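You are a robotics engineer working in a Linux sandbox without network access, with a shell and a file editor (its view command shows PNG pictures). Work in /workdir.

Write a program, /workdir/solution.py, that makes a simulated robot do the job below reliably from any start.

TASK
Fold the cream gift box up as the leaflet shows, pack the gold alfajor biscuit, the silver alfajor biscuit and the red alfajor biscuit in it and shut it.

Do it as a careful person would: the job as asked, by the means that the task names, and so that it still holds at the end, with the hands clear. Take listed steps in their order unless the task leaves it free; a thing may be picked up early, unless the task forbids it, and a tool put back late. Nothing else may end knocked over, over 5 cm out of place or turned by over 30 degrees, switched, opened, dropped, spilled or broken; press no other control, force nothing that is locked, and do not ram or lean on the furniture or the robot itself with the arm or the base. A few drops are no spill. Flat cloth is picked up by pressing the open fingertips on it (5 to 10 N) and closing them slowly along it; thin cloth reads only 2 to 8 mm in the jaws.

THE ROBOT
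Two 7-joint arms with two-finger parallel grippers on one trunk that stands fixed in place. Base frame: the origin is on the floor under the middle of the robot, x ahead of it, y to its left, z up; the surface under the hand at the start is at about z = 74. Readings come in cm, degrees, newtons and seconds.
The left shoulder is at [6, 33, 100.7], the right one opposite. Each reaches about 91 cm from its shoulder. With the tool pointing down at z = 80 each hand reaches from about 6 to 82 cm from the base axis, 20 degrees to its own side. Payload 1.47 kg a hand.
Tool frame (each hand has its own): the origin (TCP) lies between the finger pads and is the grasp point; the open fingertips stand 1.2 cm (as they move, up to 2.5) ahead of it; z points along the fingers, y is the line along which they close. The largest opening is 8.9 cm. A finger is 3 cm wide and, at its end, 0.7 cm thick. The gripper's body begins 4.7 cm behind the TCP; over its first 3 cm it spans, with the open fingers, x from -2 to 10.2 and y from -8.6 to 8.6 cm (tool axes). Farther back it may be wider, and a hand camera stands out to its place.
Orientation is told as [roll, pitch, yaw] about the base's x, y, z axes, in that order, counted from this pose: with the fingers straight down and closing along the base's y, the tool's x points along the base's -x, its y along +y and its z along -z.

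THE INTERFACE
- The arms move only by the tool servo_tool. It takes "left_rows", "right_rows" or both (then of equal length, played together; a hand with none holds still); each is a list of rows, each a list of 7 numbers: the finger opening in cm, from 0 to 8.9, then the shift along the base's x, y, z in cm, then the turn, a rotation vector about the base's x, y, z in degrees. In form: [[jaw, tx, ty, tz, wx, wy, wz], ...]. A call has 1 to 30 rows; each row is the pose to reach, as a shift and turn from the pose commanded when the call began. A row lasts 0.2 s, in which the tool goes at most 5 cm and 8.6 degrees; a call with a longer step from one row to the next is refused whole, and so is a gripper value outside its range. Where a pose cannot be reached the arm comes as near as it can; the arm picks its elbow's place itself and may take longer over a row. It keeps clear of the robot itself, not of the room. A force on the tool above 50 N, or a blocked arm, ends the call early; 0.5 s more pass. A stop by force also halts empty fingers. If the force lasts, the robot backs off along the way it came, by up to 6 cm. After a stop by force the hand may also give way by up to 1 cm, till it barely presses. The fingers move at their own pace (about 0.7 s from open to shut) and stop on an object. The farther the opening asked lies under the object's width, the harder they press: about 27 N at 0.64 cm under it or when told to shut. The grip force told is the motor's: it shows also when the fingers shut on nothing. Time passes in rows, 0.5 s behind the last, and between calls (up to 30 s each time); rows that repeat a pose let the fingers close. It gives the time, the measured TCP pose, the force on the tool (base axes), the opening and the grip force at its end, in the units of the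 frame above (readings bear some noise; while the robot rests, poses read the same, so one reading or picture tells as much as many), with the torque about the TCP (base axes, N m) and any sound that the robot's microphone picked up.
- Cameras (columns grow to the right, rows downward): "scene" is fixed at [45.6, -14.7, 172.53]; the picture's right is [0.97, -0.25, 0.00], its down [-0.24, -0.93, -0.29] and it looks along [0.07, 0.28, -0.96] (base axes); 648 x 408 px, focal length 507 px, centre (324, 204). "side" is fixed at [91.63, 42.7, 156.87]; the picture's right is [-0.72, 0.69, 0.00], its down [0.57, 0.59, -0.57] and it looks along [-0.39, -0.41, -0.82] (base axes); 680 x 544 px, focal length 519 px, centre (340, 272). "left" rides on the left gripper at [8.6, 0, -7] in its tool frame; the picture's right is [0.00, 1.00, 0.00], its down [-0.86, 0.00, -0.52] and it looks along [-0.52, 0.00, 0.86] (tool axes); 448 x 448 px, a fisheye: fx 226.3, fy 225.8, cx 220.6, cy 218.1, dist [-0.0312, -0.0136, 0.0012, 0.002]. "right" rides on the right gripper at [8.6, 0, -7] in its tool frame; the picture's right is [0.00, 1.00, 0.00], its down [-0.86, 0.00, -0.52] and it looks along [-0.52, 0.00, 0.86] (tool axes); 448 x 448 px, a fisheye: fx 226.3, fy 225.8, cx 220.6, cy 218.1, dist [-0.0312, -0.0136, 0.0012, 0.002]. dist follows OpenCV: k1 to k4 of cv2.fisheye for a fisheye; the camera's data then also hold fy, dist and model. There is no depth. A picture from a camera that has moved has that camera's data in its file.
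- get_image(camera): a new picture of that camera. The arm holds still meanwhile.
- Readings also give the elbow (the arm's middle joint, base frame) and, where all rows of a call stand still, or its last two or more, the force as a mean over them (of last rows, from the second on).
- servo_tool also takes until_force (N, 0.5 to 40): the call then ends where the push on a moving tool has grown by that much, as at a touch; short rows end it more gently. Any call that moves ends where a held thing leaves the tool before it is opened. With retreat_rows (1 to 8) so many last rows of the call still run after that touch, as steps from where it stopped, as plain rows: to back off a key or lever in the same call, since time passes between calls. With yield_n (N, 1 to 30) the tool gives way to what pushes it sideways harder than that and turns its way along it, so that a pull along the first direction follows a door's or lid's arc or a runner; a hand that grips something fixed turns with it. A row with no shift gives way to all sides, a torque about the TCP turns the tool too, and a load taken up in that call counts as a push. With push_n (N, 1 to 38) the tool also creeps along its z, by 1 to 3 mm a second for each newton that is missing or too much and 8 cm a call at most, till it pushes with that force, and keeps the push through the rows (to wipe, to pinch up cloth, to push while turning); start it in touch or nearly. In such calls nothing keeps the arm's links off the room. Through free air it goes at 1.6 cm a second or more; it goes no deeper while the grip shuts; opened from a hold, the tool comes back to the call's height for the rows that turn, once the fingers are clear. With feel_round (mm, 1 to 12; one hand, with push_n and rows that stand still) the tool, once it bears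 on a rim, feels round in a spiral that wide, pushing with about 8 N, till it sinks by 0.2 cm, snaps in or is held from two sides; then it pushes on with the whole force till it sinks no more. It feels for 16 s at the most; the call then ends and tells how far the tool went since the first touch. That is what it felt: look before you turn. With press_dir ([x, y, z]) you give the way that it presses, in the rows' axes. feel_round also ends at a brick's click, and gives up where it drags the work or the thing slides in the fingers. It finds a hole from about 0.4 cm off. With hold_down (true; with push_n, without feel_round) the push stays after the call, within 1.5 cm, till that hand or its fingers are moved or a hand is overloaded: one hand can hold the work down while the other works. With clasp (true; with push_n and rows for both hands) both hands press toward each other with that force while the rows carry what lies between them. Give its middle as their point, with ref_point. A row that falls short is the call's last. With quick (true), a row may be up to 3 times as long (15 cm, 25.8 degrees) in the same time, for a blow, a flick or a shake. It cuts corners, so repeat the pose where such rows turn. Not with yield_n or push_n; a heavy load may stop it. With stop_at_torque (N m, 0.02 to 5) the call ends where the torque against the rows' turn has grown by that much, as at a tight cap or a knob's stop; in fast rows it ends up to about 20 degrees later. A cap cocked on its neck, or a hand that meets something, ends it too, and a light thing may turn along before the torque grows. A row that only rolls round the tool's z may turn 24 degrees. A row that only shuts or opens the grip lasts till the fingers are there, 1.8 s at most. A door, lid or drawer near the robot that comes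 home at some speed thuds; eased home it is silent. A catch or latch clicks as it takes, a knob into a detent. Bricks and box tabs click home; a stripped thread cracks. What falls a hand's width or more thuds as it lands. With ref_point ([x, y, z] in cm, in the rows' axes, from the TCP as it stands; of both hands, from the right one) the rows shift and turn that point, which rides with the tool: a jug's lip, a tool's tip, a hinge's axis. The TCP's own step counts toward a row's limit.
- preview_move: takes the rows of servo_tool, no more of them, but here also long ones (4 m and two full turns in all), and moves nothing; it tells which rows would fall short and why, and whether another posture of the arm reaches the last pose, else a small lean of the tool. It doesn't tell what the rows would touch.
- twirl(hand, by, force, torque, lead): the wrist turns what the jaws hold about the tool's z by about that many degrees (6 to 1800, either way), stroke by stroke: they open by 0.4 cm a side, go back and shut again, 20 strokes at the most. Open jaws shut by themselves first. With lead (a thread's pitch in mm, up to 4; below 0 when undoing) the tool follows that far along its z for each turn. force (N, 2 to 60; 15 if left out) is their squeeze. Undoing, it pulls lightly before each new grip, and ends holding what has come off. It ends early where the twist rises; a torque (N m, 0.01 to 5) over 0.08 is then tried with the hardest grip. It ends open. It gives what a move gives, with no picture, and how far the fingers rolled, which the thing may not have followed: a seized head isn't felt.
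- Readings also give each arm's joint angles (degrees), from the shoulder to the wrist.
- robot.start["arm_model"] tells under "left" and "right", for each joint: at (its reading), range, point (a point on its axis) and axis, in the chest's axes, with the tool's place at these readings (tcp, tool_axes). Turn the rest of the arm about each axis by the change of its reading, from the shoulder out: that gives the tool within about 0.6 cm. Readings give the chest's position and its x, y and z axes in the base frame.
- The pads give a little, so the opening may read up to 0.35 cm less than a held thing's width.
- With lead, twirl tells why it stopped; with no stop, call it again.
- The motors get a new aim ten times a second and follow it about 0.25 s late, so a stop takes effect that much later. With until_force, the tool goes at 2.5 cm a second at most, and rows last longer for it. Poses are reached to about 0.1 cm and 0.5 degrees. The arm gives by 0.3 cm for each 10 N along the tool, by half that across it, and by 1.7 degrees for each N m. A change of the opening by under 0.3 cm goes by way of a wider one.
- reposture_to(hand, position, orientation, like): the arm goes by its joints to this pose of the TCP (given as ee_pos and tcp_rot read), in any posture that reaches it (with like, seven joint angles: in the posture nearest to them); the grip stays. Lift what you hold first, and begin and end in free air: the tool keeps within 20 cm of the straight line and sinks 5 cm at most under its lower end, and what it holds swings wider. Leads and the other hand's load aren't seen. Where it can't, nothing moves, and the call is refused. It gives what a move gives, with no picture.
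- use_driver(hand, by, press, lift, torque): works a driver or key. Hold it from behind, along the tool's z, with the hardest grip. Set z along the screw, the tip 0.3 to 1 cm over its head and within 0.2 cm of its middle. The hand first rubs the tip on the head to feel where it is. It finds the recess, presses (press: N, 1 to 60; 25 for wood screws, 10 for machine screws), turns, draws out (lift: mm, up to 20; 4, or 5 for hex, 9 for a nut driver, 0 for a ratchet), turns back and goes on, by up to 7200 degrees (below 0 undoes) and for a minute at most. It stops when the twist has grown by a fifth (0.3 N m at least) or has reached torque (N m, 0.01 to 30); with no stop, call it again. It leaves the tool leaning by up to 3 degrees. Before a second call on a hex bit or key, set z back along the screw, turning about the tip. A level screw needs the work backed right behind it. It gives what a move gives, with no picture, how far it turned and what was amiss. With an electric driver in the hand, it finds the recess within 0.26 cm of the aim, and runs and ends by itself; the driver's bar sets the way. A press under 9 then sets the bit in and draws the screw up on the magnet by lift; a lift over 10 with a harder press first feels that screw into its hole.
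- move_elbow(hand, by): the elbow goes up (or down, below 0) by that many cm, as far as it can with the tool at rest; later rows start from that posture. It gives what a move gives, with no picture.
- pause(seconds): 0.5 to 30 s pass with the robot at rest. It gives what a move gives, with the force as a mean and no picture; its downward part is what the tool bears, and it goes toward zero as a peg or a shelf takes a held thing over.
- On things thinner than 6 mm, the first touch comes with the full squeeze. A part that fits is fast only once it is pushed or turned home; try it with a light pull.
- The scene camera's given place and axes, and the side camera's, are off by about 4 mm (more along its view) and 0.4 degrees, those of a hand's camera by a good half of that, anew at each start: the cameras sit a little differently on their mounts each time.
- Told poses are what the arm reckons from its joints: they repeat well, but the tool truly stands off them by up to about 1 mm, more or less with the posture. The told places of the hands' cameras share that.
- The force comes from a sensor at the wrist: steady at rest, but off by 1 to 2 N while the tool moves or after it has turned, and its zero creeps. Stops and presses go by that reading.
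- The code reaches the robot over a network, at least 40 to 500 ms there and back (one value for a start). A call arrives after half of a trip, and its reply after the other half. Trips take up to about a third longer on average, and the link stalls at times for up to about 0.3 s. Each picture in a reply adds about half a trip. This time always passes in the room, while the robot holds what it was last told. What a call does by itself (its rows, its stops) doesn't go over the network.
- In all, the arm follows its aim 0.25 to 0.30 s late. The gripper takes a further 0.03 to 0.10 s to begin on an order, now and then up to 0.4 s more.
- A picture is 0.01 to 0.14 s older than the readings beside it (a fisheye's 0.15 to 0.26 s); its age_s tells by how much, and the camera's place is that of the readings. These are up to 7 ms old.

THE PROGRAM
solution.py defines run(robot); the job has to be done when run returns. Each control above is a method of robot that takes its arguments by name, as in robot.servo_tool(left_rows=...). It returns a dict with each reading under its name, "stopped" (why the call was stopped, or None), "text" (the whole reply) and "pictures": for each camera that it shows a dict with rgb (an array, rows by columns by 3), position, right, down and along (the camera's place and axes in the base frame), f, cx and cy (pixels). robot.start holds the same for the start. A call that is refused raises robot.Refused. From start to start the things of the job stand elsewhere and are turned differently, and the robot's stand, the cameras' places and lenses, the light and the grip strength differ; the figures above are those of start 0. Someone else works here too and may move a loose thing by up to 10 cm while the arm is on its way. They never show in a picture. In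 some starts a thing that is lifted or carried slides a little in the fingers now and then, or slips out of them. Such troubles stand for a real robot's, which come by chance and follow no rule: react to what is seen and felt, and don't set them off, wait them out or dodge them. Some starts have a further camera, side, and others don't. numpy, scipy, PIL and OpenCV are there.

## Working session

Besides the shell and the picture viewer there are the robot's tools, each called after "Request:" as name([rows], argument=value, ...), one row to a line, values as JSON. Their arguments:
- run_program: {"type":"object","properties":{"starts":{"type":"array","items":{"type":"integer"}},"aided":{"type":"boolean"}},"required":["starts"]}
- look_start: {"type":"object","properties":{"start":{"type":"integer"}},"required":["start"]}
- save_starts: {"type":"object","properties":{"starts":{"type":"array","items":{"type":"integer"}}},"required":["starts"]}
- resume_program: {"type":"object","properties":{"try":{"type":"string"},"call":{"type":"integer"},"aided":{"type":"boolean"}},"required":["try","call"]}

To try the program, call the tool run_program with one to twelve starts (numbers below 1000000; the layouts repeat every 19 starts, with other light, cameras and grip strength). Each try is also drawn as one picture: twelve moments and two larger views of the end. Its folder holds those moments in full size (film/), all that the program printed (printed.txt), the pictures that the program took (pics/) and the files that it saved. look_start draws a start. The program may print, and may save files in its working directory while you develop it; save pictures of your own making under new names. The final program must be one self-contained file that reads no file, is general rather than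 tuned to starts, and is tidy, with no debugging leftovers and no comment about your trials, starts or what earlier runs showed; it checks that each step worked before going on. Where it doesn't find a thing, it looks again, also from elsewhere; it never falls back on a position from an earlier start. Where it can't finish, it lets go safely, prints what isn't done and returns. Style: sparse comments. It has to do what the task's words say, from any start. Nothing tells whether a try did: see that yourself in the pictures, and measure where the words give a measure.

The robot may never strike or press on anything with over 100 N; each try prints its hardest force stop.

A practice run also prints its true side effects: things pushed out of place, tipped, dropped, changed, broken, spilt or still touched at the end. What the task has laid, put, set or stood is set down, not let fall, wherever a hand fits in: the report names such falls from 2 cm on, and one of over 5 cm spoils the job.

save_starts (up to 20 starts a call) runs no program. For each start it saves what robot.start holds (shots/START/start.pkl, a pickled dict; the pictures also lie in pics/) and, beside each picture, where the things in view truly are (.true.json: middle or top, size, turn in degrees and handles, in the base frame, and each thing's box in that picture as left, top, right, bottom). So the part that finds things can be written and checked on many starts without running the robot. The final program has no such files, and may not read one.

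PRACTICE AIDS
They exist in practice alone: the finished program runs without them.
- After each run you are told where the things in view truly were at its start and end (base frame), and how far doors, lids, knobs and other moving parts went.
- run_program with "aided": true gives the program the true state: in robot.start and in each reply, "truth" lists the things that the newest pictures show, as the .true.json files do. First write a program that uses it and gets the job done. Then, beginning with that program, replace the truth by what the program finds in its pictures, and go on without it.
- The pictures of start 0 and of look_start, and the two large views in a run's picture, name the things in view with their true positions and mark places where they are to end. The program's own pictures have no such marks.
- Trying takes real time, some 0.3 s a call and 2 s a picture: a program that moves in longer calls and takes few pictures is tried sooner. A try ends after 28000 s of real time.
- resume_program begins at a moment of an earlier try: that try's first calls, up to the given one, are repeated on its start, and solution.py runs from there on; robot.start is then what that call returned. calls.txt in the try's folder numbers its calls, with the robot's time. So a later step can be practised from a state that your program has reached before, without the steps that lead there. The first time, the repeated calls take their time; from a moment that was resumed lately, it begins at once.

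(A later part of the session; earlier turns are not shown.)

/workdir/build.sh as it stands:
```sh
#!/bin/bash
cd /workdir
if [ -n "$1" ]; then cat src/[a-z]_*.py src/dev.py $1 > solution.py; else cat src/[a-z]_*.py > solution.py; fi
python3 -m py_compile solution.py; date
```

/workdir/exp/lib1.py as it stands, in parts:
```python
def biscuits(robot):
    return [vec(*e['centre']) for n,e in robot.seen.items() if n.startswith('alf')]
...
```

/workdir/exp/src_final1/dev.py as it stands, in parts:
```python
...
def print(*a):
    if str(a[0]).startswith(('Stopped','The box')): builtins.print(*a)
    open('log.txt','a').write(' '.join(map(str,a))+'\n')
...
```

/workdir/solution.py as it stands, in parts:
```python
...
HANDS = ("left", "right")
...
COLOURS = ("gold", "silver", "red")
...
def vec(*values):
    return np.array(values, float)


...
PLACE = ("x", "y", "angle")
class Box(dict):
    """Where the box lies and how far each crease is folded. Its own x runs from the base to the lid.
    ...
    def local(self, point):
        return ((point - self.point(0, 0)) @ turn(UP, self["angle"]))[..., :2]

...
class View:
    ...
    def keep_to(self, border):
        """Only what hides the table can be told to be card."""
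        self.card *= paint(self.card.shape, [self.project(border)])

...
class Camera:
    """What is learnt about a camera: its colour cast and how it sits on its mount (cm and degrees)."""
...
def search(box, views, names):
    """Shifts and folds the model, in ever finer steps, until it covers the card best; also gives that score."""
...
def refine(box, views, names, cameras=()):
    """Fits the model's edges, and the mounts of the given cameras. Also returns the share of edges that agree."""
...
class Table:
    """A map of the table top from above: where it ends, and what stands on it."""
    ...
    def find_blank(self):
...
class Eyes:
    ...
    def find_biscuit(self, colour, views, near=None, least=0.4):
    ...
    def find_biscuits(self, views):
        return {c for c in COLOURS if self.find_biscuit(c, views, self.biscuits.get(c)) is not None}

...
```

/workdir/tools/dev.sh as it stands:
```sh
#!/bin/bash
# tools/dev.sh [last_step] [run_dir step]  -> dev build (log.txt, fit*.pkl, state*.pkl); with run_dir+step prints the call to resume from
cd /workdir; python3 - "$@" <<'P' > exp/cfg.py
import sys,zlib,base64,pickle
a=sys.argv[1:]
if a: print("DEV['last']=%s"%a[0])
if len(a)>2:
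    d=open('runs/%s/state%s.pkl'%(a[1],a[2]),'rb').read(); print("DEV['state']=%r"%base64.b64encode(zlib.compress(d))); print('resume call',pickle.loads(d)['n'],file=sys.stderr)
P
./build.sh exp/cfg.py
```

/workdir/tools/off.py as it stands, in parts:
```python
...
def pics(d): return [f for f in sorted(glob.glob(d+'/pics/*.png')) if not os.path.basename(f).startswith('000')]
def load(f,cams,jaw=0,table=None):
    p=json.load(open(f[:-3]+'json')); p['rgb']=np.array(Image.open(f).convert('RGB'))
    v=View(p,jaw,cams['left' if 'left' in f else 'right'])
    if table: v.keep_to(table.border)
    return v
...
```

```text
truly, at the end (base frame, cm): cream gift box middle [54.1, 0.9, 74.1], turned 0.0 degrees; alfajor biscuit middle [54.1, 1.6, 75.2], turned -91.0 degrees; cream gift box inside top [54.1, 1.1, 74.3], turned 0.0 degrees; alfajor biscuit middle [59.8, 1.1, 75.2], turned -82.0 degrees; alfajor biscuit middle [48.3, 1.4, 75.2], turned 30.0 degrees; cream gift box left back ear middle [46.4, 6.3, 76.3], turned to 89.3 degrees (shut 90.0, open 0.0); cream gift box back wall middle [54.1, 6.7, 76.3], turned to 87.0 degrees (shut 90.0, open 0.0); cream gift box wall top middle [54.1, -4.4, 78.4], turned to 91.0 degrees (shut 90.0, open 0.0); cream gift box left front ear middle [46.7, -4.4, 76.3], turned to 89.5 degrees (shut 90.0, open 0.0); cream gift box front wall middle [54.1, -4.8, 76.3], turned to 89.3 degrees (shut 90.0, open 0.0); cream gift box inner wall middle [54.1, -4.0, 76.3], turned to 88.0 degrees (shut 90.0, open 0.0); cream gift box lid flap middle [54.1, -3.6, 76.7], turned to 86.4 degrees (shut 90.0, open 0.0); cream gift box lid middle [54.1, 1.6, 78.4], turned to 93.0 degrees (shut 90.0, open 0.0); cream gift box right back ear middle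 [61.9, 6.3, 76.3], turned to 89.3 degrees (shut 90.0, open 0.0); cream gift box left lid wing middle [44.5, 1.4, 76.9], turned to 91.5 degrees (shut 90.0, open 0.0); cream gift box left side middle [44.0, 0.9, 76.3], turned to 89.7 degrees (shut 90.0, open 0.0)
truly, parts that move: cream gift box inner wall turns from 90 (shut) to 0 (open) degrees: -0 at the start, -1.6 to 108.7 on the way, 88 at the end; cream gift box wall top turns from 90 (shut) to 0 (open) degrees: -0 at the start, -0.4 to 98.3 on the way, 91 at the end; cream gift box front wall turns from 90 (shut) to 0 (open) degrees: -0 at the start, -0 to 91.3 on the way, 89.3 at the end; cream gift box left back ear turns from 90 (shut) to 0 (open) degrees: 0 at the start, -8.6 to 144.2 on the way, 89.3 at the end; cream gift box right front ear turns from 90 (shut) to 0 (open) degrees: -0 at the start, -8.9 to 149.4 on the way, 89.5 at the end; cream gift box left lid wing turns from 90 (shut) to 0 (open) degrees: 0 at the start, 0 to 155.8 on the way, 91.5 at the end; cream gift box left side turns from 90 (shut) to 0 (open) degrees: 0 at the start, 0 to 138.5 on the way, 89.7 at the end; cream gift box left front ear turns from 90 (shut) to 0 (open) degrees: -0 at the start, -8.6 to 146.6 on the way, 89.5 at the end
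The box is folded, packed and shut.

start 3008: the program ran to its end; ended at 1197 s after 661 calls; force stops 0; side effects: none; picture: runs/066_start3008/film.png
truly, at the start (base frame, cm): cream gift box middle [66.1, 0.1, 74.1], turned 74.0 degrees; alfajor biscuit middle [51.9, 24.4, 74.9], turned 62.0 degrees; cream gift box inside top [65.9, 0.1, 74.3], turned 74.0 degrees; alfajor biscuit middle [55.8, -24.9, 74.9], turned -160.0 degrees; alfajor biscuit middle [62.3, 28.8, 74.9], turned -158.0 degrees; cream gift box left lid wing middle [48.2, -6.4, 74.1], turned to 0.0 degrees (shut 90.0, open 0.0); cream gift box left back ear middle [55.2, -9.5, 74.1], turned to 0.0 degrees (shut 90.0, open 0.0); cream gift box right lid wing middle [54.5, 15.2, 74.1], turned to 0.0 degrees (shut 90.0, open 0.0); cream gift box lid middle [51.6, 4.3, 74.1], turned to -0.0 degrees (shut 90.0, open 0.0); cream gift box lid flap middle [45.0, 6.3, 74.1], turned to -0.0 degrees (shut 90.0, open 0.0); cream gift box left side middle [62.6, -11.7, 74.1], turned to 0.0 degrees (shut 90.0, open 0.0); cream gift box right back ear middle [62.1, 14.0, 74.1], turned to 0.0 degrees (shut 90.0, open 0.0); cream gift box back wall middle [58.6, 2.3, 74.1], turned to -0.0 degrees (shut 90.0, open 0.0); cream gift box right side middle [69.6, 11.9, 74.1], turned to 0.0 degrees (shut 90.0, open 0.0); cream gift box left front ear middle [70.3, -14.0, 74.1], turned to -0.0 degrees (shut 90.0, open 0.0); cream gift box front wall middle [73.6, -2.2, 74.1], turned to -0.0 degrees (shut 90.0, open 0.0)
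truly, at the end (base frame, cm): cream gift box middle [55.6, 0.9, 74.1], turned 0.0 degrees; cream gift box inside top [55.6, 1.1, 74.3], turned 0.0 degrees; alfajor biscuit middle [61.4, 0.9, 75.2], turned -71.0 degrees; alfajor biscuit middle [49.6, 1.4, 75.2], turned -69.0 degrees; cream gift box left back ear middle [47.9, 6.3, 76.3], turned to 89.3 degrees (shut 90.0, open 0.0); cream gift box back wall middle [55.6, 6.7, 76.3], turned to 87.0 degrees (shut 90.0, open 0.0); cream gift box wall top middle [55.6, -4.4, 78.5], turned to 88.1 degrees (shut 90.0, open 0.0); cream gift box left front ear middle [48.1, -4.4, 76.3], turned to 89.5 degrees (shut 90.0, open 0.0); cream gift box front wall middle [55.6, -4.8, 76.3], turned to 89.3 degrees (shut 90.0, open 0.0); cream gift box inner wall middle [55.6, -4.1, 76.4], turned to 90.9 degrees (shut 90.0, open 0.0); cream gift box lid flap middle [55.6, -3.6, 76.7], turned to 86.6 degrees (shut 90.0, open 0.0); cream gift box lid middle [55.6, 1.6, 78.5], turned to 92.8 degrees (shut 90.0, open 0.0); cream gift box left lid wing middle [46.1, 1.4, 76.9], turned to 95.1 degrees (shut 90.0, open 0.0); cream gift box right back ear middle [63.4, 6.2, 76.3], turned to 89.3 degrees (shut 90.0, open 0.0); cream gift box left side middle [45.4, 1.0, 76.3], turned to 89.4 degrees (shut 90.0, open 0.0); cream gift box right front ear middle [63.1, -4.4, 76.3], turned to 89.5 degrees (shut 90.0, open 0.0)
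truly, parts that move: cream gift box left lid wing turns from 90 (shut) to 0 (open) degrees: 0 at the start, -0.1 to 162 on the way, 95.1 at the end; cream gift box left back ear turns from 90 (shut) to 0 (open) degrees: 0 at the start, -8.9 to 146.9 on the way, 89.3 at the end; cream gift box right lid wing turns from 90 (shut) to 0 (open) degrees: 0 at the start, -0.1 to 157.9 on the way, 93.6 at the end; cream gift box lid turns from 90 (shut) to 0 (open) degrees: -0 at the start, -0.2 to 92.8 on the way, 92.8 at the end; cream gift box lid flap turns from 90 (shut) to 0 (open) degrees: -0 at the start, -0 to 104.1 on the way, 86.6 at the end; cream gift box left side turns from 90 (shut) to 0 (open) degrees: 0 at the start, -0.1 to 138.6 on the way, 89.4 at the end; cream gift box right back ear turns from 90 (shut) to 0 (open) degrees: 0 at the start, -8.9 to 146.7 on the way, 89.3 at the end; cream gift box back wall turns from 90 (shut) to 0 (open) degrees: -0 at the start, -0.1 to 90.6 on the way, 87 at the end
The box is folded, packed and shut.

start 3009: the program ran to its end; ended at 1292 s after 616 calls; force stops 0; side effects: none; picture: runs/066_start3009/film.png
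truly, at the start (base frame, cm): cream gift box middle [53.2, -6.8, 74.1], turned -128.0 degrees; alfajor biscuit middle [54.1, 15.2, 74.9], turned -41.0 degrees; cream gift box inside top [53.3, -6.9, 74.3], turned -128.0 degrees; alfajor biscuit middle [65.0, -33.4, 74.9], turned 150.0 degrees; alfajor biscuit middle [66.1, 31.3, 74.9], turned 178.0 degrees; cream gift box right side middle [45.6, -16.5, 74.1], turned to 0.0 degrees (shut 90.0, open 0.0); cream gift box right front ear middle [39.3, -11.5, 74.1], turned to -0.0 degrees (shut 90.0, open 0.0); cream gift box right back ear middle [51.7, -21.2, 74.1], turned to 0.0 degrees (shut 90.0, open 0.0); cream gift box left front ear middle [54.4, 7.9, 74.1], turned to -0.0 degrees (shut 90.0, open 0.0); cream gift box inner wall middle [43.1, 1.1, 74.1], turned to -0.0 degrees (shut 90.0, open 0.0); cream gift box front wall middle [47.0, -1.9, 74.1], turned to -0.0 degrees (shut 90.0, open 0.0); cream gift box wall top middle [45.0, -0.4, 74.1], turned to -0.0 degrees (shut 90.0, open 0.0); cream gift box back wall middle [59.3, -11.6, 74.1], turned to -0.0 degrees (shut 90.0, open 0.0); cream gift box right lid wing middle [58.4, -25.1, 74.1], turned to 0.0 degrees (shut 90.0, open 0.0); cream gift box left side middle [60.7, 3.0, 74.1], turned to 0.0 degrees (shut 90.0, open 0.0); cream gift box lid middle [65.1, -16.0, 74.1], turned to -0.0 degrees (shut 90.0, open 0.0)
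truly, at the end (base frame, cm): cream gift box middle [54.2, 0.8, 74.1], turned 0.0 degrees; alfajor biscuit middle [54.1, 1.3, 75.2], turned 49.0 degrees; cream gift box inside top [54.2, 1.0, 74.3], turned 0.0 degrees; alfajor biscuit middle [60.0, 0.7, 75.2], turned -121.0 degrees; alfajor biscuit middle [48.3, 1.5, 75.2], turned -94.0 degrees; cream gift box left back ear middle [46.5, 6.2, 76.3], turned to 89.3 degrees (shut 90.0, open 0.0); cream gift box back wall middle [54.3, 6.6, 76.3], turned to 87.0 degrees (shut 90.0, open 0.0); cream gift box wall top middle [54.2, -4.5, 78.5], turned to 89.4 degrees (shut 90.0, open 0.0); cream gift box left front ear middle [46.7, -4.4, 76.3], turned to 89.5 degrees (shut 90.0, open 0.0); cream gift box front wall middle [54.2, -4.8, 76.3], turned to 89.3 degrees (shut 90.0, open 0.0); cream gift box inner wall middle [54.2, -4.1, 76.4], turned to 89.7 degrees (shut 90.0, open 0.0); cream gift box lid flap middle [54.2, -3.7, 76.7], turned to 86.5 degrees (shut 90.0, open 0.0); cream gift box lid middle [54.2, 1.6, 78.5], turned to 92.8 degrees (shut 90.0, open 0.0); cream gift box left lid wing middle [44.6, 1.4, 76.9], turned to 94.0 degrees (shut 90.0, open 0.0); cream gift box right back ear middle [62.0, 6.1, 76.3], turned to 89.3 degrees (shut 90.0, open 0.0); cream gift box left side middle [44.0, 0.9, 76.3], turned to 89.7 degrees (shut 90.0, open 0.0)
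truly, parts that move: cream gift box right side turns from 90 (shut) to 0 (open) degrees: 0 at the start, 0 to 137.9 on the way, 89.1 at the end; cream gift box right front ear turns from 90 (shut) to 0 (open) degrees: -0 at the start, -7.4 to 147.3 on the way, 89.5 at the end; cream gift box right back ear turns from 90 (shut) to 0 (open) degrees: 0 at the start, -7.4 to 146.4 on the way, 89.3 at the end; cream gift box left front ear turns from 90 (shut) to 0 (open) degrees: -0 at the start, -10.1 to 148.8 on the way, 89.5 at the end; cream gift box inner wall turns from 90 (shut) to 0 (open) degrees: -0 at the start, -2.2 to 110 on the way, 89.7 at the end; cream gift box front wall turns from 90 (shut) to 0 (open) degrees: -0 at the start, -0 to 91.2 on the way, 89.3 at the end; cream gift box wall top turns from 90 (shut) to 0 (open) degrees: -0 at the start, -0.5 to 98.2 on the way, 89.4 at the end; cream gift box back wall turns from 90 (shut) to 0 (open) degrees: -0 at the start, -0.2 to 90.6 on the way, 87 at the end
The box is folded, packed and shut.

start 3010: the program ran to its end; ended at 1049 s after 627 calls; force stops 0; side effects: none; picture: runs/066_start3010/film.png
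truly, at the start (base frame, cm): cream gift box middle [61.7, -1.0, 74.1], turned 122.0 degrees; alfajor biscuit middle [40.0, 17.4, 74.9], turned 163.0 degrees; cream gift box inside top [61.6, -1.1, 74.3], turned 122.0 degrees; alfajor biscuit middle [56.7, -37.1, 74.9], turned 101.0 degrees; alfajor biscuit middle [59.2, 20.4, 74.9], turned 54.0 degrees; cream gift box lid flap middle [43.1, -12.8, 74.1], turned to 0.0 degrees (shut 90.0, open 0.0); cream gift box lid middle [48.9, -9.1, 74.1], turned to -0.0 degrees (shut 90.0, open 0.0); cream gift box left lid wing middle [54.7, -18.8, 74.1], turned to 0.0 degrees (shut 90.0, open 0.0); cream gift box right back ear middle [48.6, 5.2, 74.1], turned to 0.0 degrees (shut 90.0, open 0.0); cream gift box back wall middle [55.1, -5.2, 74.1], turned to -0.0 degrees (shut 90.0, open 0.0); cream gift box right lid wing middle [42.7, 0.2, 74.1], turned to 0.0 degrees (shut 90.0, open 0.0); cream gift box right side middle [55.1, 9.4, 74.1], turned to 0.0 degrees (shut 90.0, open 0.0); cream gift box left back ear middle [61.7, -15.6, 74.1], turned to 0.0 degrees (shut 90.0, open 0.0); cream gift box right front ear middle [61.9, 13.7, 74.1], turned to -0.0 degrees (shut 90.0, open 0.0); cream gift box left side middle [68.3, -11.4, 74.1], turned to 0.0 degrees (shut 90.0, open 0.0); cream gift box front wall middle [68.3, 3.2, 74.1], turned to -0.0 degrees (shut 90.0, open 0.0)
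truly, at the end (base frame, cm): cream gift box middle [54.2, 1.1, 74.1], turned 0.0 degrees; cream gift box inside top [54.2, 1.2, 74.3], turned 0.0 degrees; alfajor biscuit middle [59.9, 1.0, 75.2], turned -171.0 degrees; alfajor biscuit middle [48.2, 1.6, 75.2], turned 143.0 degrees; cream gift box left back ear middle [46.5, 6.5, 76.3], turned to 89.3 degrees (shut 90.0, open 0.0); cream gift box back wall middle [54.3, 6.8, 76.3], turned to 87.1 degrees (shut 90.0, open 0.0); cream gift box wall top middle [54.2, -4.3, 78.5], turned to 89.7 degrees (shut 90.0, open 0.0); cream gift box left front ear middle [46.7, -4.2, 76.3], turned to 89.5 degrees (shut 90.0, open 0.0); cream gift box front wall middle [54.2, -4.6, 76.3], turned to 89.3 degrees (shut 90.0, open 0.0); cream gift box inner wall middle [54.2, -3.9, 76.3], turned to 89.4 degrees (shut 90.0, open 0.0); cream gift box lid flap middle [54.2, -3.5, 76.6], turned to 86.1 degrees (shut 90.0, open 0.0); cream gift box lid middle [54.2, 1.8, 78.4], turned to 93.4 degrees (shut 90.0, open 0.0); cream gift box left lid wing middle [44.6, 1.6, 76.9], turned to 92.3 degrees (shut 90.0, open 0.0); cream gift box right back ear middle [62.0, 6.3, 76.3], turned to 89.3 degrees (shut 90.0, open 0.0); cream gift box left side middle [44.1, 1.1, 76.3], turned to 89.5 degrees (shut 90.0, open 0.0); cream gift box right front ear middle [61.7, -4.3, 76.3], turned to 89.5 degrees (shut 90.0, open 0.0)
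truly, parts that move: cream gift box lid flap turns from 90 (shut) to 0 (open) degrees: 0 at the start, 0 to 105.9 on the way, 86.1 at the end; cream gift box lid turns from 90 (shut) to 0 (open) degrees: -0 at the start, -0.2 to 93.4 on the way, 93.4 at the end; cream gift box left lid wing turns from 90 (shut) to 0 (open) degrees: 0 at the start, 0 to 157.2 on the way, 92.3 at the end; cream gift box right back ear turns from 90 (shut) to 0 (open) degrees: 0 at the start, -8.7 to 145.4 on the way, 89.3 at the end; cream gift box back wall turns from 90 (shut) to 0 (open) degrees: -0 at the start, -0.1 to 90.6 on the way, 87.1 at the end; cream gift box right lid wing turns from 90 (shut) to 0 (open) degrees: 0 at the start, -0.1 to 159.4 on the way, 93.3 at the end; cream gift box right side turns from 90 (shut) to 0 (open) degrees: 0 at the start, -0.1 to 138.6 on the way, 89.1 at the end; cream gift box left back ear turns from 90 (shut) to 0 (open) degrees: 0 at the start, -8.2 to 145.6 on the way, 89.3 at the end
The box is folded, packed and shut.

start 3011: the program ran to its end; ended at 1208 s after 627 calls; force stops 0; side effects: none; picture: runs/066_start3011/film.png
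truly, at the start (base frame, cm): cream gift box middle [61.4, 5.5, 74.1], turned 134.0 degrees; alfajor biscuit middle [51.4, 25.7, 74.9], turned -92.0 degrees; cream gift box inside top [61.3, 5.4, 74.3], turned 134.0 degrees; alfajor biscuit middle [61.9, -27.6, 74.9], turned 13.0 degrees; alfajor biscuit middle [74.3, 32.3, 74.9], turned -107.0 degrees; cream gift box lid flap middle [45.5, -9.6, 74.1], turned to 0.0 degrees (shut 90.0, open 0.0); cream gift box lid middle [50.5, -4.9, 74.1], turned to -0.0 degrees (shut 90.0, open 0.0); cream gift box left lid wing middle [58.0, -13.2, 74.1], turned to 0.0 degrees (shut 90.0, open 0.0); cream gift box right lid wing middle [42.5, 3.1, 74.1], turned to 0.0 degrees (shut 90.0, open 0.0); cream gift box back wall middle [55.8, 0.2, 74.1], turned to -0.0 degrees (shut 90.0, open 0.0); cream gift box right front ear middle [58.8, 20.0, 74.1], turned to -0.0 degrees (shut 90.0, open 0.0); cream gift box left back ear middle [64.3, -8.7, 74.1], turned to 0.0 degrees (shut 90.0, open 0.0); cream gift box right side middle [52.9, 14.5, 74.1], turned to 0.0 degrees (shut 90.0, open 0.0); cream gift box right back ear middle [47.3, 9.1, 74.1], turned to 0.0 degrees (shut 90.0, open 0.0); cream gift box left side middle [69.9, -3.4, 74.1], turned to 0.0 degrees (shut 90.0, open 0.0); cream gift box front wall middle [67.1, 10.9, 74.1], turned to -0.0 degrees (shut 90.0, open 0.0)
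truly, at the end (base frame, cm): cream gift box middle [55.1, 1.2, 74.1], turned -1.0 degrees; alfajor biscuit middle [55.2, 1.8, 75.2], turned -2.0 degrees; cream gift box inside top [55.1, 1.4, 74.3], turned -1.0 degrees; alfajor biscuit middle [60.6, 1.0, 75.2], turned 102.0 degrees; alfajor biscuit middle [49.2, 1.7, 75.2], turned -17.0 degrees; cream gift box left back ear middle [47.4, 6.6, 76.3], turned to 89.3 degrees (shut 90.0, open 0.0); cream gift box back wall middle [55.2, 7.0, 76.3], turned to 87.1 degrees (shut 90.0, open 0.0); cream gift box wall top middle [55.1, -4.2, 78.5], turned to 89.6 degrees (shut 90.0, open 0.0); cream gift box left front ear middle [47.6, -4.1, 76.3], turned to 89.5 degrees (shut 90.0, open 0.0); cream gift box front wall middle [55.1, -4.5, 76.3], turned to 89.3 degrees (shut 90.0, open 0.0); cream gift box inner wall middle [55.1, -3.8, 76.3], turned to 89.4 degrees (shut 90.0, open 0.0); cream gift box lid flap middle [55.1, -3.3, 76.6], turned to 86.0 degrees (shut 90.0, open 0.0); cream gift box lid middle [55.1, 1.9, 78.4], turned to 93.4 degrees (shut 90.0, open 0.0); cream gift box left lid wing middle [45.5, 1.8, 76.9], turned to 93.5 degrees (shut 90.0, open 0.0); cream gift box right back ear middle [62.9, 6.5, 76.3], turned to 89.3 degrees (shut 90.0, open 0.0); cream gift box left side middle [45.0, 1.3, 76.3], turned to 89.5 degrees (shut 90.0, open 0.0)
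truly, parts that move: cream gift box lid flap turns from 90 (shut) to 0 (open) degrees: 0 at the start, -0.1 to 105.1 on the way, 86 at the end; cream gift box lid turns from 90 (shut) to 0 (open) degrees: -0 at the start, -0.1 to 93.4 on the way, 93.4 at the end; cream gift box left lid wing turns from 90 (shut) to 0 (open) degrees: 0 at the start, 0 to 158.9 on the way, 93.5 at the end; cream gift box right lid wing turns from 90 (shut) to 0 (open) degrees: 0 at the start, 0 to 158.5 on the way, 93.3 at the end; cream gift box back wall turns from 90 (shut) to 0 (open) degrees: -0 at the start, -0.1 to 90.6 on the way, 87.1 at the end; cream gift box right front ear turns from 90 (shut) to 0 (open) degrees: -0 at the start, -8.5 to 147.3 on the way, 89.5 at the end; cream gift box left back ear turns from 90 (shut) to 0 (open) degrees: 0 at the start, -8.2 to 145.1 on the way, 89.3 at the end; cream gift box right side turns from 90 (shut) to 0 (open) degrees: 0 at the start, 0 to 138.4 on the way, 89.1 at the end
The box is folded, packed and shut.

start 3012: the program ran to its end; ended at 1004 s after 634 calls; force stops 0; side effects: none; picture: runs/066_start3012/film.png
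truly, at the start (base frame, cm): cream gift box middle [67.8, 1.4, 74.1], turned 137.0 degrees; alfajor biscuit middle [59.7, 26.2, 74.9], turned 72.0 degrees; cream gift box inside top [67.7, 1.3, 74.3], turned 137.0 degrees; alfajor biscuit middle [46.9, -27.2, 74.9], turned -15.0 degrees; alfajor biscuit middle [73.6, 25.6, 74.9], turned 73.0 degrees; cream gift box lid flap middle [52.7, -14.6, 74.1], turned to 0.0 degrees (shut 90.0, open 0.0); cream gift box right lid wing middle [49.0, -2.0, 74.1], turned to 0.0 degrees (shut 90.0, open 0.0); cream gift box lid middle [57.4, -9.6, 74.1], turned to -0.0 degrees (shut 90.0, open 0.0); cream gift box right back ear middle [53.5, 4.2, 74.1], turned to 0.0 degrees (shut 90.0, open 0.0); cream gift box back wall middle [62.4, -4.3, 74.1], turned to -0.0 degrees (shut 90.0, open 0.0); cream gift box left lid wing middle [65.4, -17.5, 74.1], turned to 0.0 degrees (shut 90.0, open 0.0); cream gift box left back ear middle [71.4, -12.7, 74.1], turned to 0.0 degrees (shut 90.0, open 0.0); cream gift box right side middle [58.8, 9.9, 74.1], turned to 0.0 degrees (shut 90.0, open 0.0); cream gift box right front ear middle [64.4, 15.7, 74.1], turned to -0.0 degrees (shut 90.0, open 0.0); cream gift box left side middle [76.7, -7.1, 74.1], turned to 0.0 degrees (shut 90.0, open 0.0); cream gift box front wall middle [73.2, 7.1, 74.1], turned to -0.0 degrees (shut 90.0, open 0.0)
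truly, at the end (base frame, cm): cream gift box middle [54.1, 1.2, 74.1], turned 0.0 degrees; alfajor biscuit middle [54.0, 1.9, 75.2], turned 162.0 degrees; cream gift box inside top [54.1, 1.4, 74.3], turned 0.0 degrees; alfajor biscuit middle [59.5, 1.1, 75.2], turned 74.0 degrees; alfajor biscuit middle [48.0, 1.6, 75.2], turned 162.0 degrees; cream gift box left back ear middle [46.4, 6.6, 76.3], turned to 89.3 degrees (shut 90.0, open 0.0); cream gift box back wall middle [54.1, 7.0, 76.3], turned to 87.1 degrees (shut 90.0, open 0.0); cream gift box wall top middle [54.0, -4.2, 78.5], turned to 89.4 degrees (shut 90.0, open 0.0); cream gift box left front ear middle [46.6, -4.1, 76.3], turned to 89.5 degrees (shut 90.0, open 0.0); cream gift box front wall middle [54.0, -4.5, 76.3], turned to 89.3 degrees (shut 90.0, open 0.0); cream gift box inner wall middle [54.0, -3.8, 76.4], turned to 89.6 degrees (shut 90.0, open 0.0); cream gift box lid flap middle [54.0, -3.3, 76.6], turned to 86.1 degrees (shut 90.0, open 0.0); cream gift box lid middle [54.1, 1.9, 78.4], turned to 93.3 degrees (shut 90.0, open 0.0); cream gift box left lid wing middle [44.4, 1.7, 76.9], turned to 92.7 degrees (shut 90.0, open 0.0); cream gift box right back ear middle [61.8, 6.5, 76.3], turned to 89.3 degrees (shut 90.0, open 0.0); cream gift box left side middle [43.9, 1.3, 76.3], turned to 89.4 degrees (shut 90.0, open 0.0)
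truly, parts that move: cream gift box lid flap turns from 90 (shut) to 0 (open) degrees: 0 at the start, 0 to 105.1 on the way, 86.1 at the end; cream gift box right lid wing turns from 90 (shut) to 0 (open) degrees: 0 at the start, -0.1 to 159.4 on the way, 94.6 at the end; cream gift box lid turns from 90 (shut) to 0 (open) degrees: -0 at the start, -0.1 to 93.3 on the way, 93.3 at the end; cream gift box right back ear turns from 90 (shut) to 0 (open) degrees: 0 at the start, -8.2 to 145.1 on the way, 89.3 at the end; cream gift box back wall turns from 90 (shut) to 0 (open) degrees: -0 at the start, -0.1 to 90.6 on the way, 87.1 at the end; cream gift box left lid wing turns from 90 (shut) to 0 (open) degrees: 0 at the start, 0 to 158.4 on the way, 92.7 at the end; cream gift box left back ear turns from 90 (shut) to 0 (open) degrees: 0 at the start, -8.2 to 147.2 on the way, 89.3 at the end; cream gift box right side turns from 90 (shut) to 0 (open) degrees: 0 at the start, -0.1 to 138.3 on the way, 89.1 at the end
The box is folded, packed and shut.

start 3013: the program ran to its end; ended at 1129 s after 688 calls; force stops 0; side effects: none; picture: runs/066_start3013/film.png
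truly, at the start (base frame, cm): cream gift box middle [56.0, -0.4, 74.1], turned -118.0 degrees; alfajor biscuit middle [57.6, 29.9, 74.9], turned -52.0 degrees; cream gift box inside top [56.2, -0.5, 74.3], turned -118.0 degrees; alfajor biscuit middle [78.6, -24.9, 74.9], turned -7.0 degrees; alfajor biscuit middle [70.8, 16.8, 74.9], turned 9.0 degrees; cream gift box right lid wing middle [64.2, -17.6, 74.1], turned to 0.0 degrees (shut 90.0, open 0.0); cream gift box right back ear middle [57.0, -14.9, 74.1], turned to 0.0 degrees (shut 90.0, open 0.0); cream gift box lid middle [69.3, -7.5, 74.1], turned to -0.0 degrees (shut 90.0, open 0.0); cream gift box right side middle [50.2, -11.2, 74.1], turned to 0.0 degrees (shut 90.0, open 0.0); cream gift box back wall middle [62.9, -4.1, 74.1], turned to -0.0 degrees (shut 90.0, open 0.0); cream gift box lid flap middle [75.4, -10.8, 74.1], turned to 0.0 degrees (shut 90.0, open 0.0); cream gift box left front ear middle [54.8, 14.3, 74.1], turned to -0.0 degrees (shut 90.0, open 0.0); cream gift box inner wall middle [44.8, 5.7, 74.1], turned to -0.0 degrees (shut 90.0, open 0.0); cream gift box right front ear middle [43.1, -7.4, 74.1], turned to -0.0 degrees (shut 90.0, open 0.0); cream gift box wall top middle [46.9, 4.5, 74.1], turned to -0.0 degrees (shut 90.0, open 0.0); cream gift box front wall middle [49.1, 3.3, 74.1], turned to -0.0 degrees (shut 90.0, open 0.0)
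truly, at the end (base frame, cm): cream gift box middle [55.2, 1.3, 74.1], turned 0.0 degrees; alfajor biscuit middle [55.1, 2.3, 75.2], turned 39.0 degrees; cream gift box inside top [55.2, 1.4, 74.3], turned 0.0 degrees; alfajor biscuit middle [61.0, 1.3, 75.2], turned 82.0 degrees; alfajor biscuit middle [49.2, 1.9, 75.2], turned 100.0 degrees; cream gift box left back ear middle [47.4, 6.6, 76.3], turned to 89.3 degrees (shut 90.0, open 0.0); cream gift box back wall middle [55.1, 7.0, 76.3], turned to 87.0 degrees (shut 90.0, open 0.0); cream gift box wall top middle [55.2, -4.1, 78.5], turned to 87.3 degrees (shut 90.0, open 0.0); cream gift box left front ear middle [47.8, -4.1, 76.3], turned to 89.5 degrees (shut 90.0, open 0.0); cream gift box front wall middle [55.2, -4.4, 76.3], turned to 89.3 degrees (shut 90.0, open 0.0); cream gift box inner wall middle [55.2, -3.7, 76.4], turned to 91.7 degrees (shut 90.0, open 0.0); cream gift box lid middle [55.2, 2.0, 78.4], turned to 92.9 degrees (shut 90.0, open 0.0); cream gift box lid flap middle [55.2, -3.3, 76.7], turned to 86.4 degrees (shut 90.0, open 0.0); cream gift box left lid wing middle [45.6, 1.7, 76.9], turned to 95.4 degrees (shut 90.0, open 0.0); cream gift box right back ear middle [62.9, 6.7, 76.3], turned to 89.3 degrees (shut 90.0, open 0.0); cream gift box left side middle [45.0, 1.2, 76.3], turned to 89.8 degrees (shut 90.0, open 0.0)
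truly, parts that move: cream gift box right lid wing turns from 90 (shut) to 0 (open) degrees: 0 at the start, 0 to 157 on the way, 93.2 at the end; cream gift box right back ear turns from 90 (shut) to 0 (open) degrees: 0 at the start, -7.4 to 148 on the way, 89.3 at the end; cream gift box lid turns from 90 (shut) to 0 (open) degrees: -0 at the start, -0.1 to 92.9 on the way, 92.9 at the end; cream gift box right side turns from 90 (shut) to 0 (open) degrees: 0 at the start, 0 to 137.9 on the way, 89 at the end; cream gift box back wall turns from 90 (shut) to 0 (open) degrees: -0 at the start, -0.2 to 90.6 on the way, 87 at the end; cream gift box lid flap turns from 90 (shut) to 0 (open) degrees: 0 at the start, 0 to 99.6 on the way, 86.4 at the end; cream gift box left front ear turns from 90 (shut) to 0 (open) degrees: -0 at the start, -9.9 to 147.2 on the way, 89.5 at the end; cream gift box inner wall turns from 90 (shut) to 0 (open) degrees: -0 at the start, -1.9 to 110.4 on the way, 91.7 at the end
The box is folded, packed and shut.
```

```bash
cd /workdir; cat tools/off.py; ls runs/066_start3004/pics | tail -24; tail -30 runs/066_start3004/calls.txt | cut -c1-160
```

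```text
# offline helpers: exec after solution
import json,glob,os
from PIL import Image
np.set_printoptions(precision=2,suppress=True,linewidth=200)
def pics(d): return [f for f in sorted(glob.glob(d+'/pics/*.png')) if not os.path.basename(f).startswith('000')]
def load(f,cams,jaw=0,table=None):
    p=json.load(open(f[:-3]+'json')); p['rgb']=np.array(Image.open(f).convert('RGB'))
    v=View(p,jaw,cams['left' if 'left' in f else 'right'])
    if table: v.keep_to(table.border)
    return v
def draw(v,box,out,k=2):
    im=cv2.resize(np.ascontiguousarray(v.lens['rgb']),None,fx=k,fy=k,interpolation=cv2.INTER_CUBIC)
    for o in v.outlines(box.rims()): cv2.polylines(im,[np.int32((o[2]+.5)*k*16-8)],True,(255,0,0),1,cv2.LINE_AA,4)
    m=v.edges(box.rims(),3)
    for p,o in zip(m[1],m[3]): cv2.circle(im,tuple(map(int,(p+.5)*k)),2,(0,255,0) if abs(o)<2 else (255,255,0),-1)
    Image.fromarray(im).save(out)
580_left.json
580_left.png
581_left.json
581_left.png
582_right.json
582_right.png
590_left.json
590_left.png
593_left.json
593_left.png
594_right.json
594_right.png
602_left.json
602_left.png
603_left.json
603_left.png
604_right.json
604_right.png
614_left.json
614_left.png
617_left.json
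617_left.png
618_right.json
618_right.png
533 933.9 s servo_tool
534 935.1 s pause
535 935.3 s get_image
536 939.4 s servo_tool
537 940.6 s pause
538 940.9 s get_image
539 941.3 s get_image
540 942.8 s servo_tool
541 944.5 s reposture_to
542 946.4 s reposture_to
543 947.5 s pause
544 951.7 s servo_tool
545 953.0 s pause
546 953.1 s get_image
547 953.5 s get_image
548 953.8 s get_image
549 954.9 s servo_tool
550 957.7 s servo_tool
551 959.9 s servo_tool
552 960.9 s servo_tool
553 965.2 s servo_tool
554 967.8 s servo_tool
555 970.2 s servo_tool
556 971.7 s servo_tool
557 972.9 s pause
558 973.1 s get_image
559 977.5 s servo_tool
560 978.7 s pause
561 978.9 s get_image
562 979.3 s get_image
```

View /workdir/runs/066_start3008/film.png

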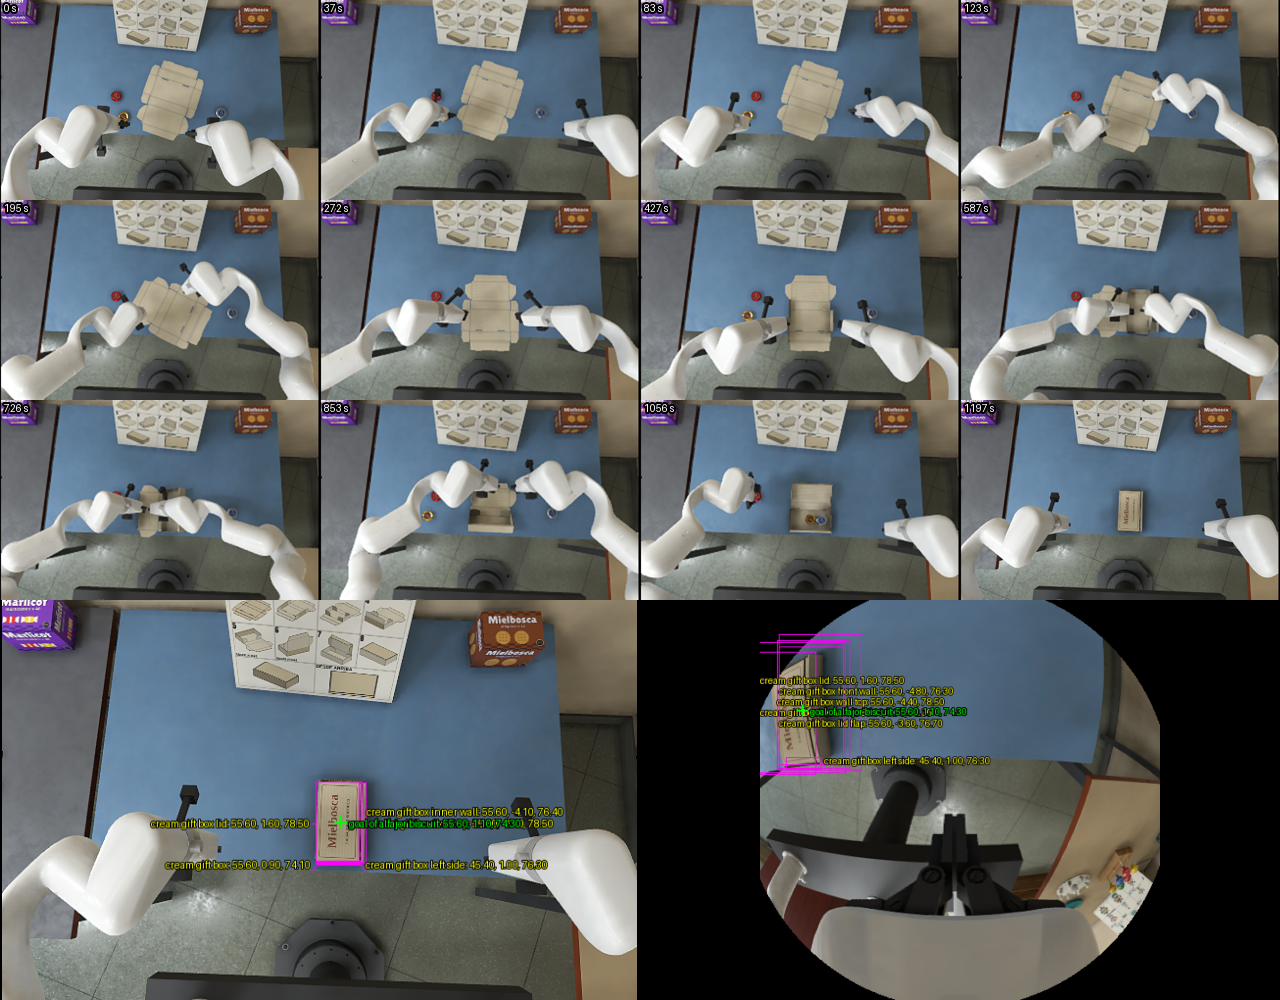

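```bash
cd /workdir && cat > /tmp/r3004.py <<'E'
exec(open('solution.py').read()); exec(open('tools/off.py').read())
d='runs/066_start3004'; P=pics(d); print(len(P),[os.path.basename(p) for p in P[:24]])
cams={h:Camera() for h in HANDS}
views=[load(f,cams) for f in P[:4]]
e=Eyes(None); e.cameras=cams; e.uncalibrated=list(cams.values()); e.table=Table(views)
for v in views: v.keep_to(e.table.border)
box,_=search(e.table.find_blank(),views,PLACE); box,a=refine(box,views,PLACE,e.uncalibrated); print(box,a)
shape={'left side':90,'right side':90,'front wall':90,'wall top':90,'inner wall':90,'left front ear':90,'right front ear':90,'left back ear':86,'right back ear':86,'back wall':46,'flap':54,'left wing':95,'right wing':95}
box=Box(x=49.55,y=1.1,angle=0,**shape)
vs=[load(f,cams,6.2,e.table) for f in P[-2:]]
box,_=search(box,vs,PLACE); box,a=refine(box,vs,PLACE+('back wall',)); print({k:round(v,2) for k,v in box.items() if k in PLACE+('back wall',)},a)
e.box=box; e.biscuits={'gold':vec(50.2,.9,74),'silver':vec(49.8,-4.7,74),'red':vec(49.8,7,74)}
for i in range(5):
    print(e.find_biscuits(vs),{c:box.local(p) for c,p in e.biscuits.items()})
for c in COLOURS:
    for v in vs: print(c,e.find_biscuit(c,[v],e.biscuits[c]))
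E
python3 /tmp/r3004.py
for s in 3008 3010; do ls runs/066_start$s/pics/*.png | tail -16 | xargs -n1 basename | tr '\n' ' '; echo; done
```

```text
126 ['010_left.png', '011_right.png', '015_left.png', '016_right.png', '020_left.png', '021_right.png', '030_right.png', '041_right.png', '045_left.png', '046_right.png', '055_left.png', '056_right.png', '059_left.png', '060_right.png', '079_left.png', '080_right.png', '084_left.png', '085_right.png', '089_left.png', '090_right.png', '098_left.png', '099_right.png', '103_left.png', '104_right.png']
{'x': np.float64(55.0748783792897), 'y': np.float64(0.9185227953892741), 'angle': np.float64(-12.059562718393325)} 0.943805010155721
{'x': np.float64(49.4), 'y': np.float64(1.18), 'angle': np.float64(-0.49), 'back wall': np.float64(40.84)} 0.9221411192214112
{'silver', 'gold', 'red'} {'gold': array([ 0.76, -0.62]), 'silver': array([ 0.24, -5.76]), 'red': array([0.31, 6.01])}
{'silver', 'gold', 'red'} {'gold': array([ 0.74, -0.61]), 'silver': array([ 0.24, -5.76]), 'red': array([0.3 , 6.04])}
{'silver', 'gold', 'red'} {'gold': array([ 0.76, -0.61]), 'silver': array([ 0.24, -5.76]), 'red': array([0.29, 6.  ])}
{'silver', 'gold', 'red'} {'gold': array([ 0.73, -0.62]), 'silver': array([ 0.24, -5.76]), 'red': array([0.31, 6.03])}
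{'silver', 'gold', 'red'} {'gold': array([ 0.75, -0.62]), 'silver': array([ 0.24, -5.76]), 'red': array([0.31, 6.  ])}
gold [50.13  0.57 74.  ]
gold [49.95  1.37 74.  ]
silver [49.76 -4.64 74.  ]
silver [49.59 -4.58 74.  ]
red [49.75  7.21 74.  ]
red [49.51  7.88 74.  ]
650_right.png 659_left.png 662_left.png 663_right.png 670_left.png 671_right.png 674_left.png 675_right.png 684_left.png 685_right.png 692_left.png 693_right.png 696_left.png 697_right.png 718_left.png 719_right.png 
613_right.png 623_left.png 626_left.png 627_right.png 634_left.png 635_right.png 638_left.png 639_right.png 647_left.png 648_right.png 655_left.png 656_right.png 660_left.png 661_right.png 681_left.png 682_right.png 
```

```bash
cd /workdir && python3 - <<'E'
from PIL import Image
fs=['runs/066_start3004/pics/617_left.png','runs/066_start3004/pics/618_right.png','runs/066_start3008/pics/684_left.png','runs/066_start3008/pics/685_right.png','runs/066_start3010/pics/647_left.png','runs/066_start3010/pics/648_right.png']
W=Image.new('RGB',(3*480,2*400))
for i,f in enumerate(fs):
    im=Image.open(f).convert('RGB').crop((104,50,344,250)).resize((480,400),Image.BICUBIC)
    W.paste(im,((i//2)*480,(i%2)*400))
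W.save('v/m.png')
E
```

```text
(no output)
```

View /workdir/v/m.png

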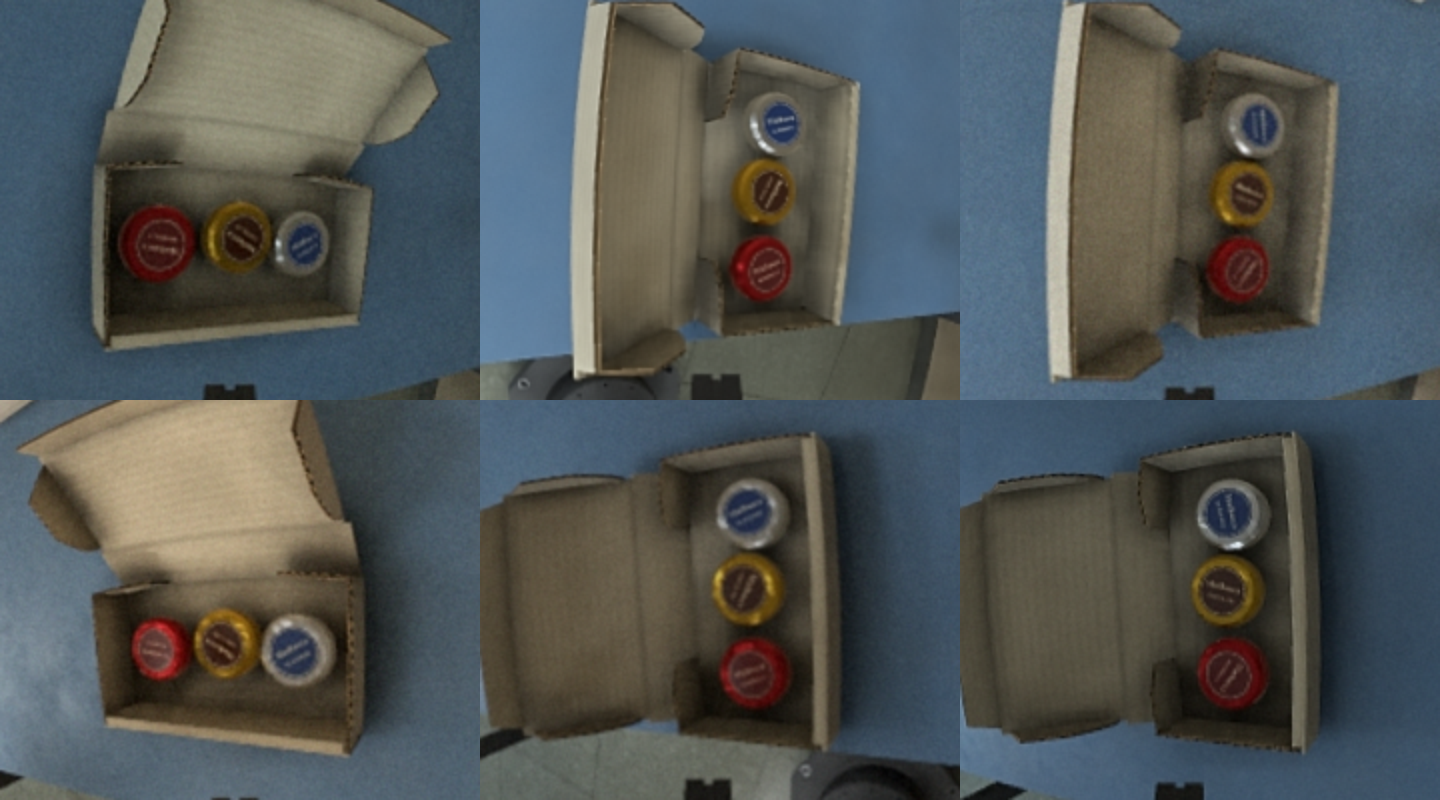

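```bash
cd /workdir && ls src; grep -n "fit%\|fit{\|pickle" -r src tools/dev.sh tools/*.py | head; python3 - <<'E'
import glob,re,numpy as np
for c in ('gold','silver','red'):
    E=[]
    for f in sorted(glob.glob('runs/065*/log.txt')+glob.glob('runs/059*/log.txt')):
        L=[l for l in open(f) if l.startswith('  b '+c)]
        if 'packed and shut' in open(f).read():
            E.append([float(x) for x in re.findall(r'-?\d+\.\d*',L[-1])][2:])
    E=np.array(E); print(c,len(E),E.T.round(2))
E
```

```text
a_motion.py
b_box.py
c_vision.py
d_fold.py
dev.py
e_pack.py
f_job.py
src/dev.py:2:import pickle, builtins
src/dev.py:52:    pickle.dump((dict(box),dict(b),names,q,r.seen,[(v.lens,v.camera.gains,v.camera.error) for v in views],DEV['job'].eyes.table.border),open('fit%03d.pkl'%r.n,'wb'))
src/dev.py:65:            if i: pickle.dump(dict(i=i,n=DEV['r'].n,box=dict(e.box),table=e.table.__dict__,biscuits=e.biscuits,middle=job.middle,cams={h:c.__dict__ for h,c in e.cameras.items()},aim={h:a.__dict__ for h,a in job.arms.aim.items()}),open('state%d.pkl'%i,'wb'))
src/dev.py:71:        S=pickle.loads(zlib.decompress(base64.b64decode(DEV['state']))); DEV['r'].n+=S['n']
src/dev.py:86:    pickle.dump((DEV['r'].n+1,{h:[(p.pos,p.rot,p.jaw) for p in d.get(h,[s.aim[h]]*n)[:30]] for h in HANDS}),open('paths.pkl','ab')); return d
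tools/dev.sh:4:import sys,zlib,base64,pickle
tools/dev.sh:8:    d=open('runs/%s/state%s.pkl'%(a[1],a[2]),'rb').read(); print("DEV['state']=%r"%base64.b64encode(zlib.compress(d))); print('resume call',pickle.loads(d)['n'],file=sys.stderr)
tools/fits.py:1:import sys,pickle,glob,importlib.util,numpy as np
tools/fits.py:6:    g,b,names,q,seen,vs,border=pickle.load(open(f,'rb'))
tools/geom0.py:1:import json,pickle,numpy as np,collections
gold 21 [[-0.11 -0.18 -0.01  0.    0.01  0.11 -0.05 -0.21 -0.21 -0.19  0.05 -0.07
  -0.19 -0.11 -0.04 -0.04 -0.23 -0.21 -0.07 -0.11 -0.08]
 [-0.45  0.55 -0.55 -0.46 -0.55 -0.57  0.41  0.41  0.56 -0.47 -0.54 -0.55
   0.46  0.44 -0.35  0.36 -0.32  0.43  0.51 -0.59 -0.52]]
silver 21 [[-0.17 -0.09  0.09  0.03 -0.    0.2   0.1  -0.18 -0.14 -0.14  0.03 -0.
  -0.18 -0.07 -0.    0.07 -0.16 -0.06 -0.02  0.01 -0.07]
 [ 0.11  0.11  0.05  0.18  0.15  0.12  0.16  0.08  0.05  0.18  0.14  0.17
   0.11  0.04  0.3   0.02  0.3   0.11  0.09  0.17  0.18]]
red 21 [[-0.21 -0.14 -0.06  0.02 -0.07  0.07 -0.12 -0.12 -0.14 -0.26  0.05 -0.04
  -0.14 -0.11 -0.03 -0.02 -0.23 -0.21  0.04 -0.18 -0.2 ]
 [ 0.09  0.03 -0.04  0.03 -0.11 -0.17 -0.05 -0.09 -0.15 -0.04  0.01 -0.01
  -0.14 -0.17  0.11 -0.19  0.15 -0.05 -0.04 -0.05  0.08]]
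```

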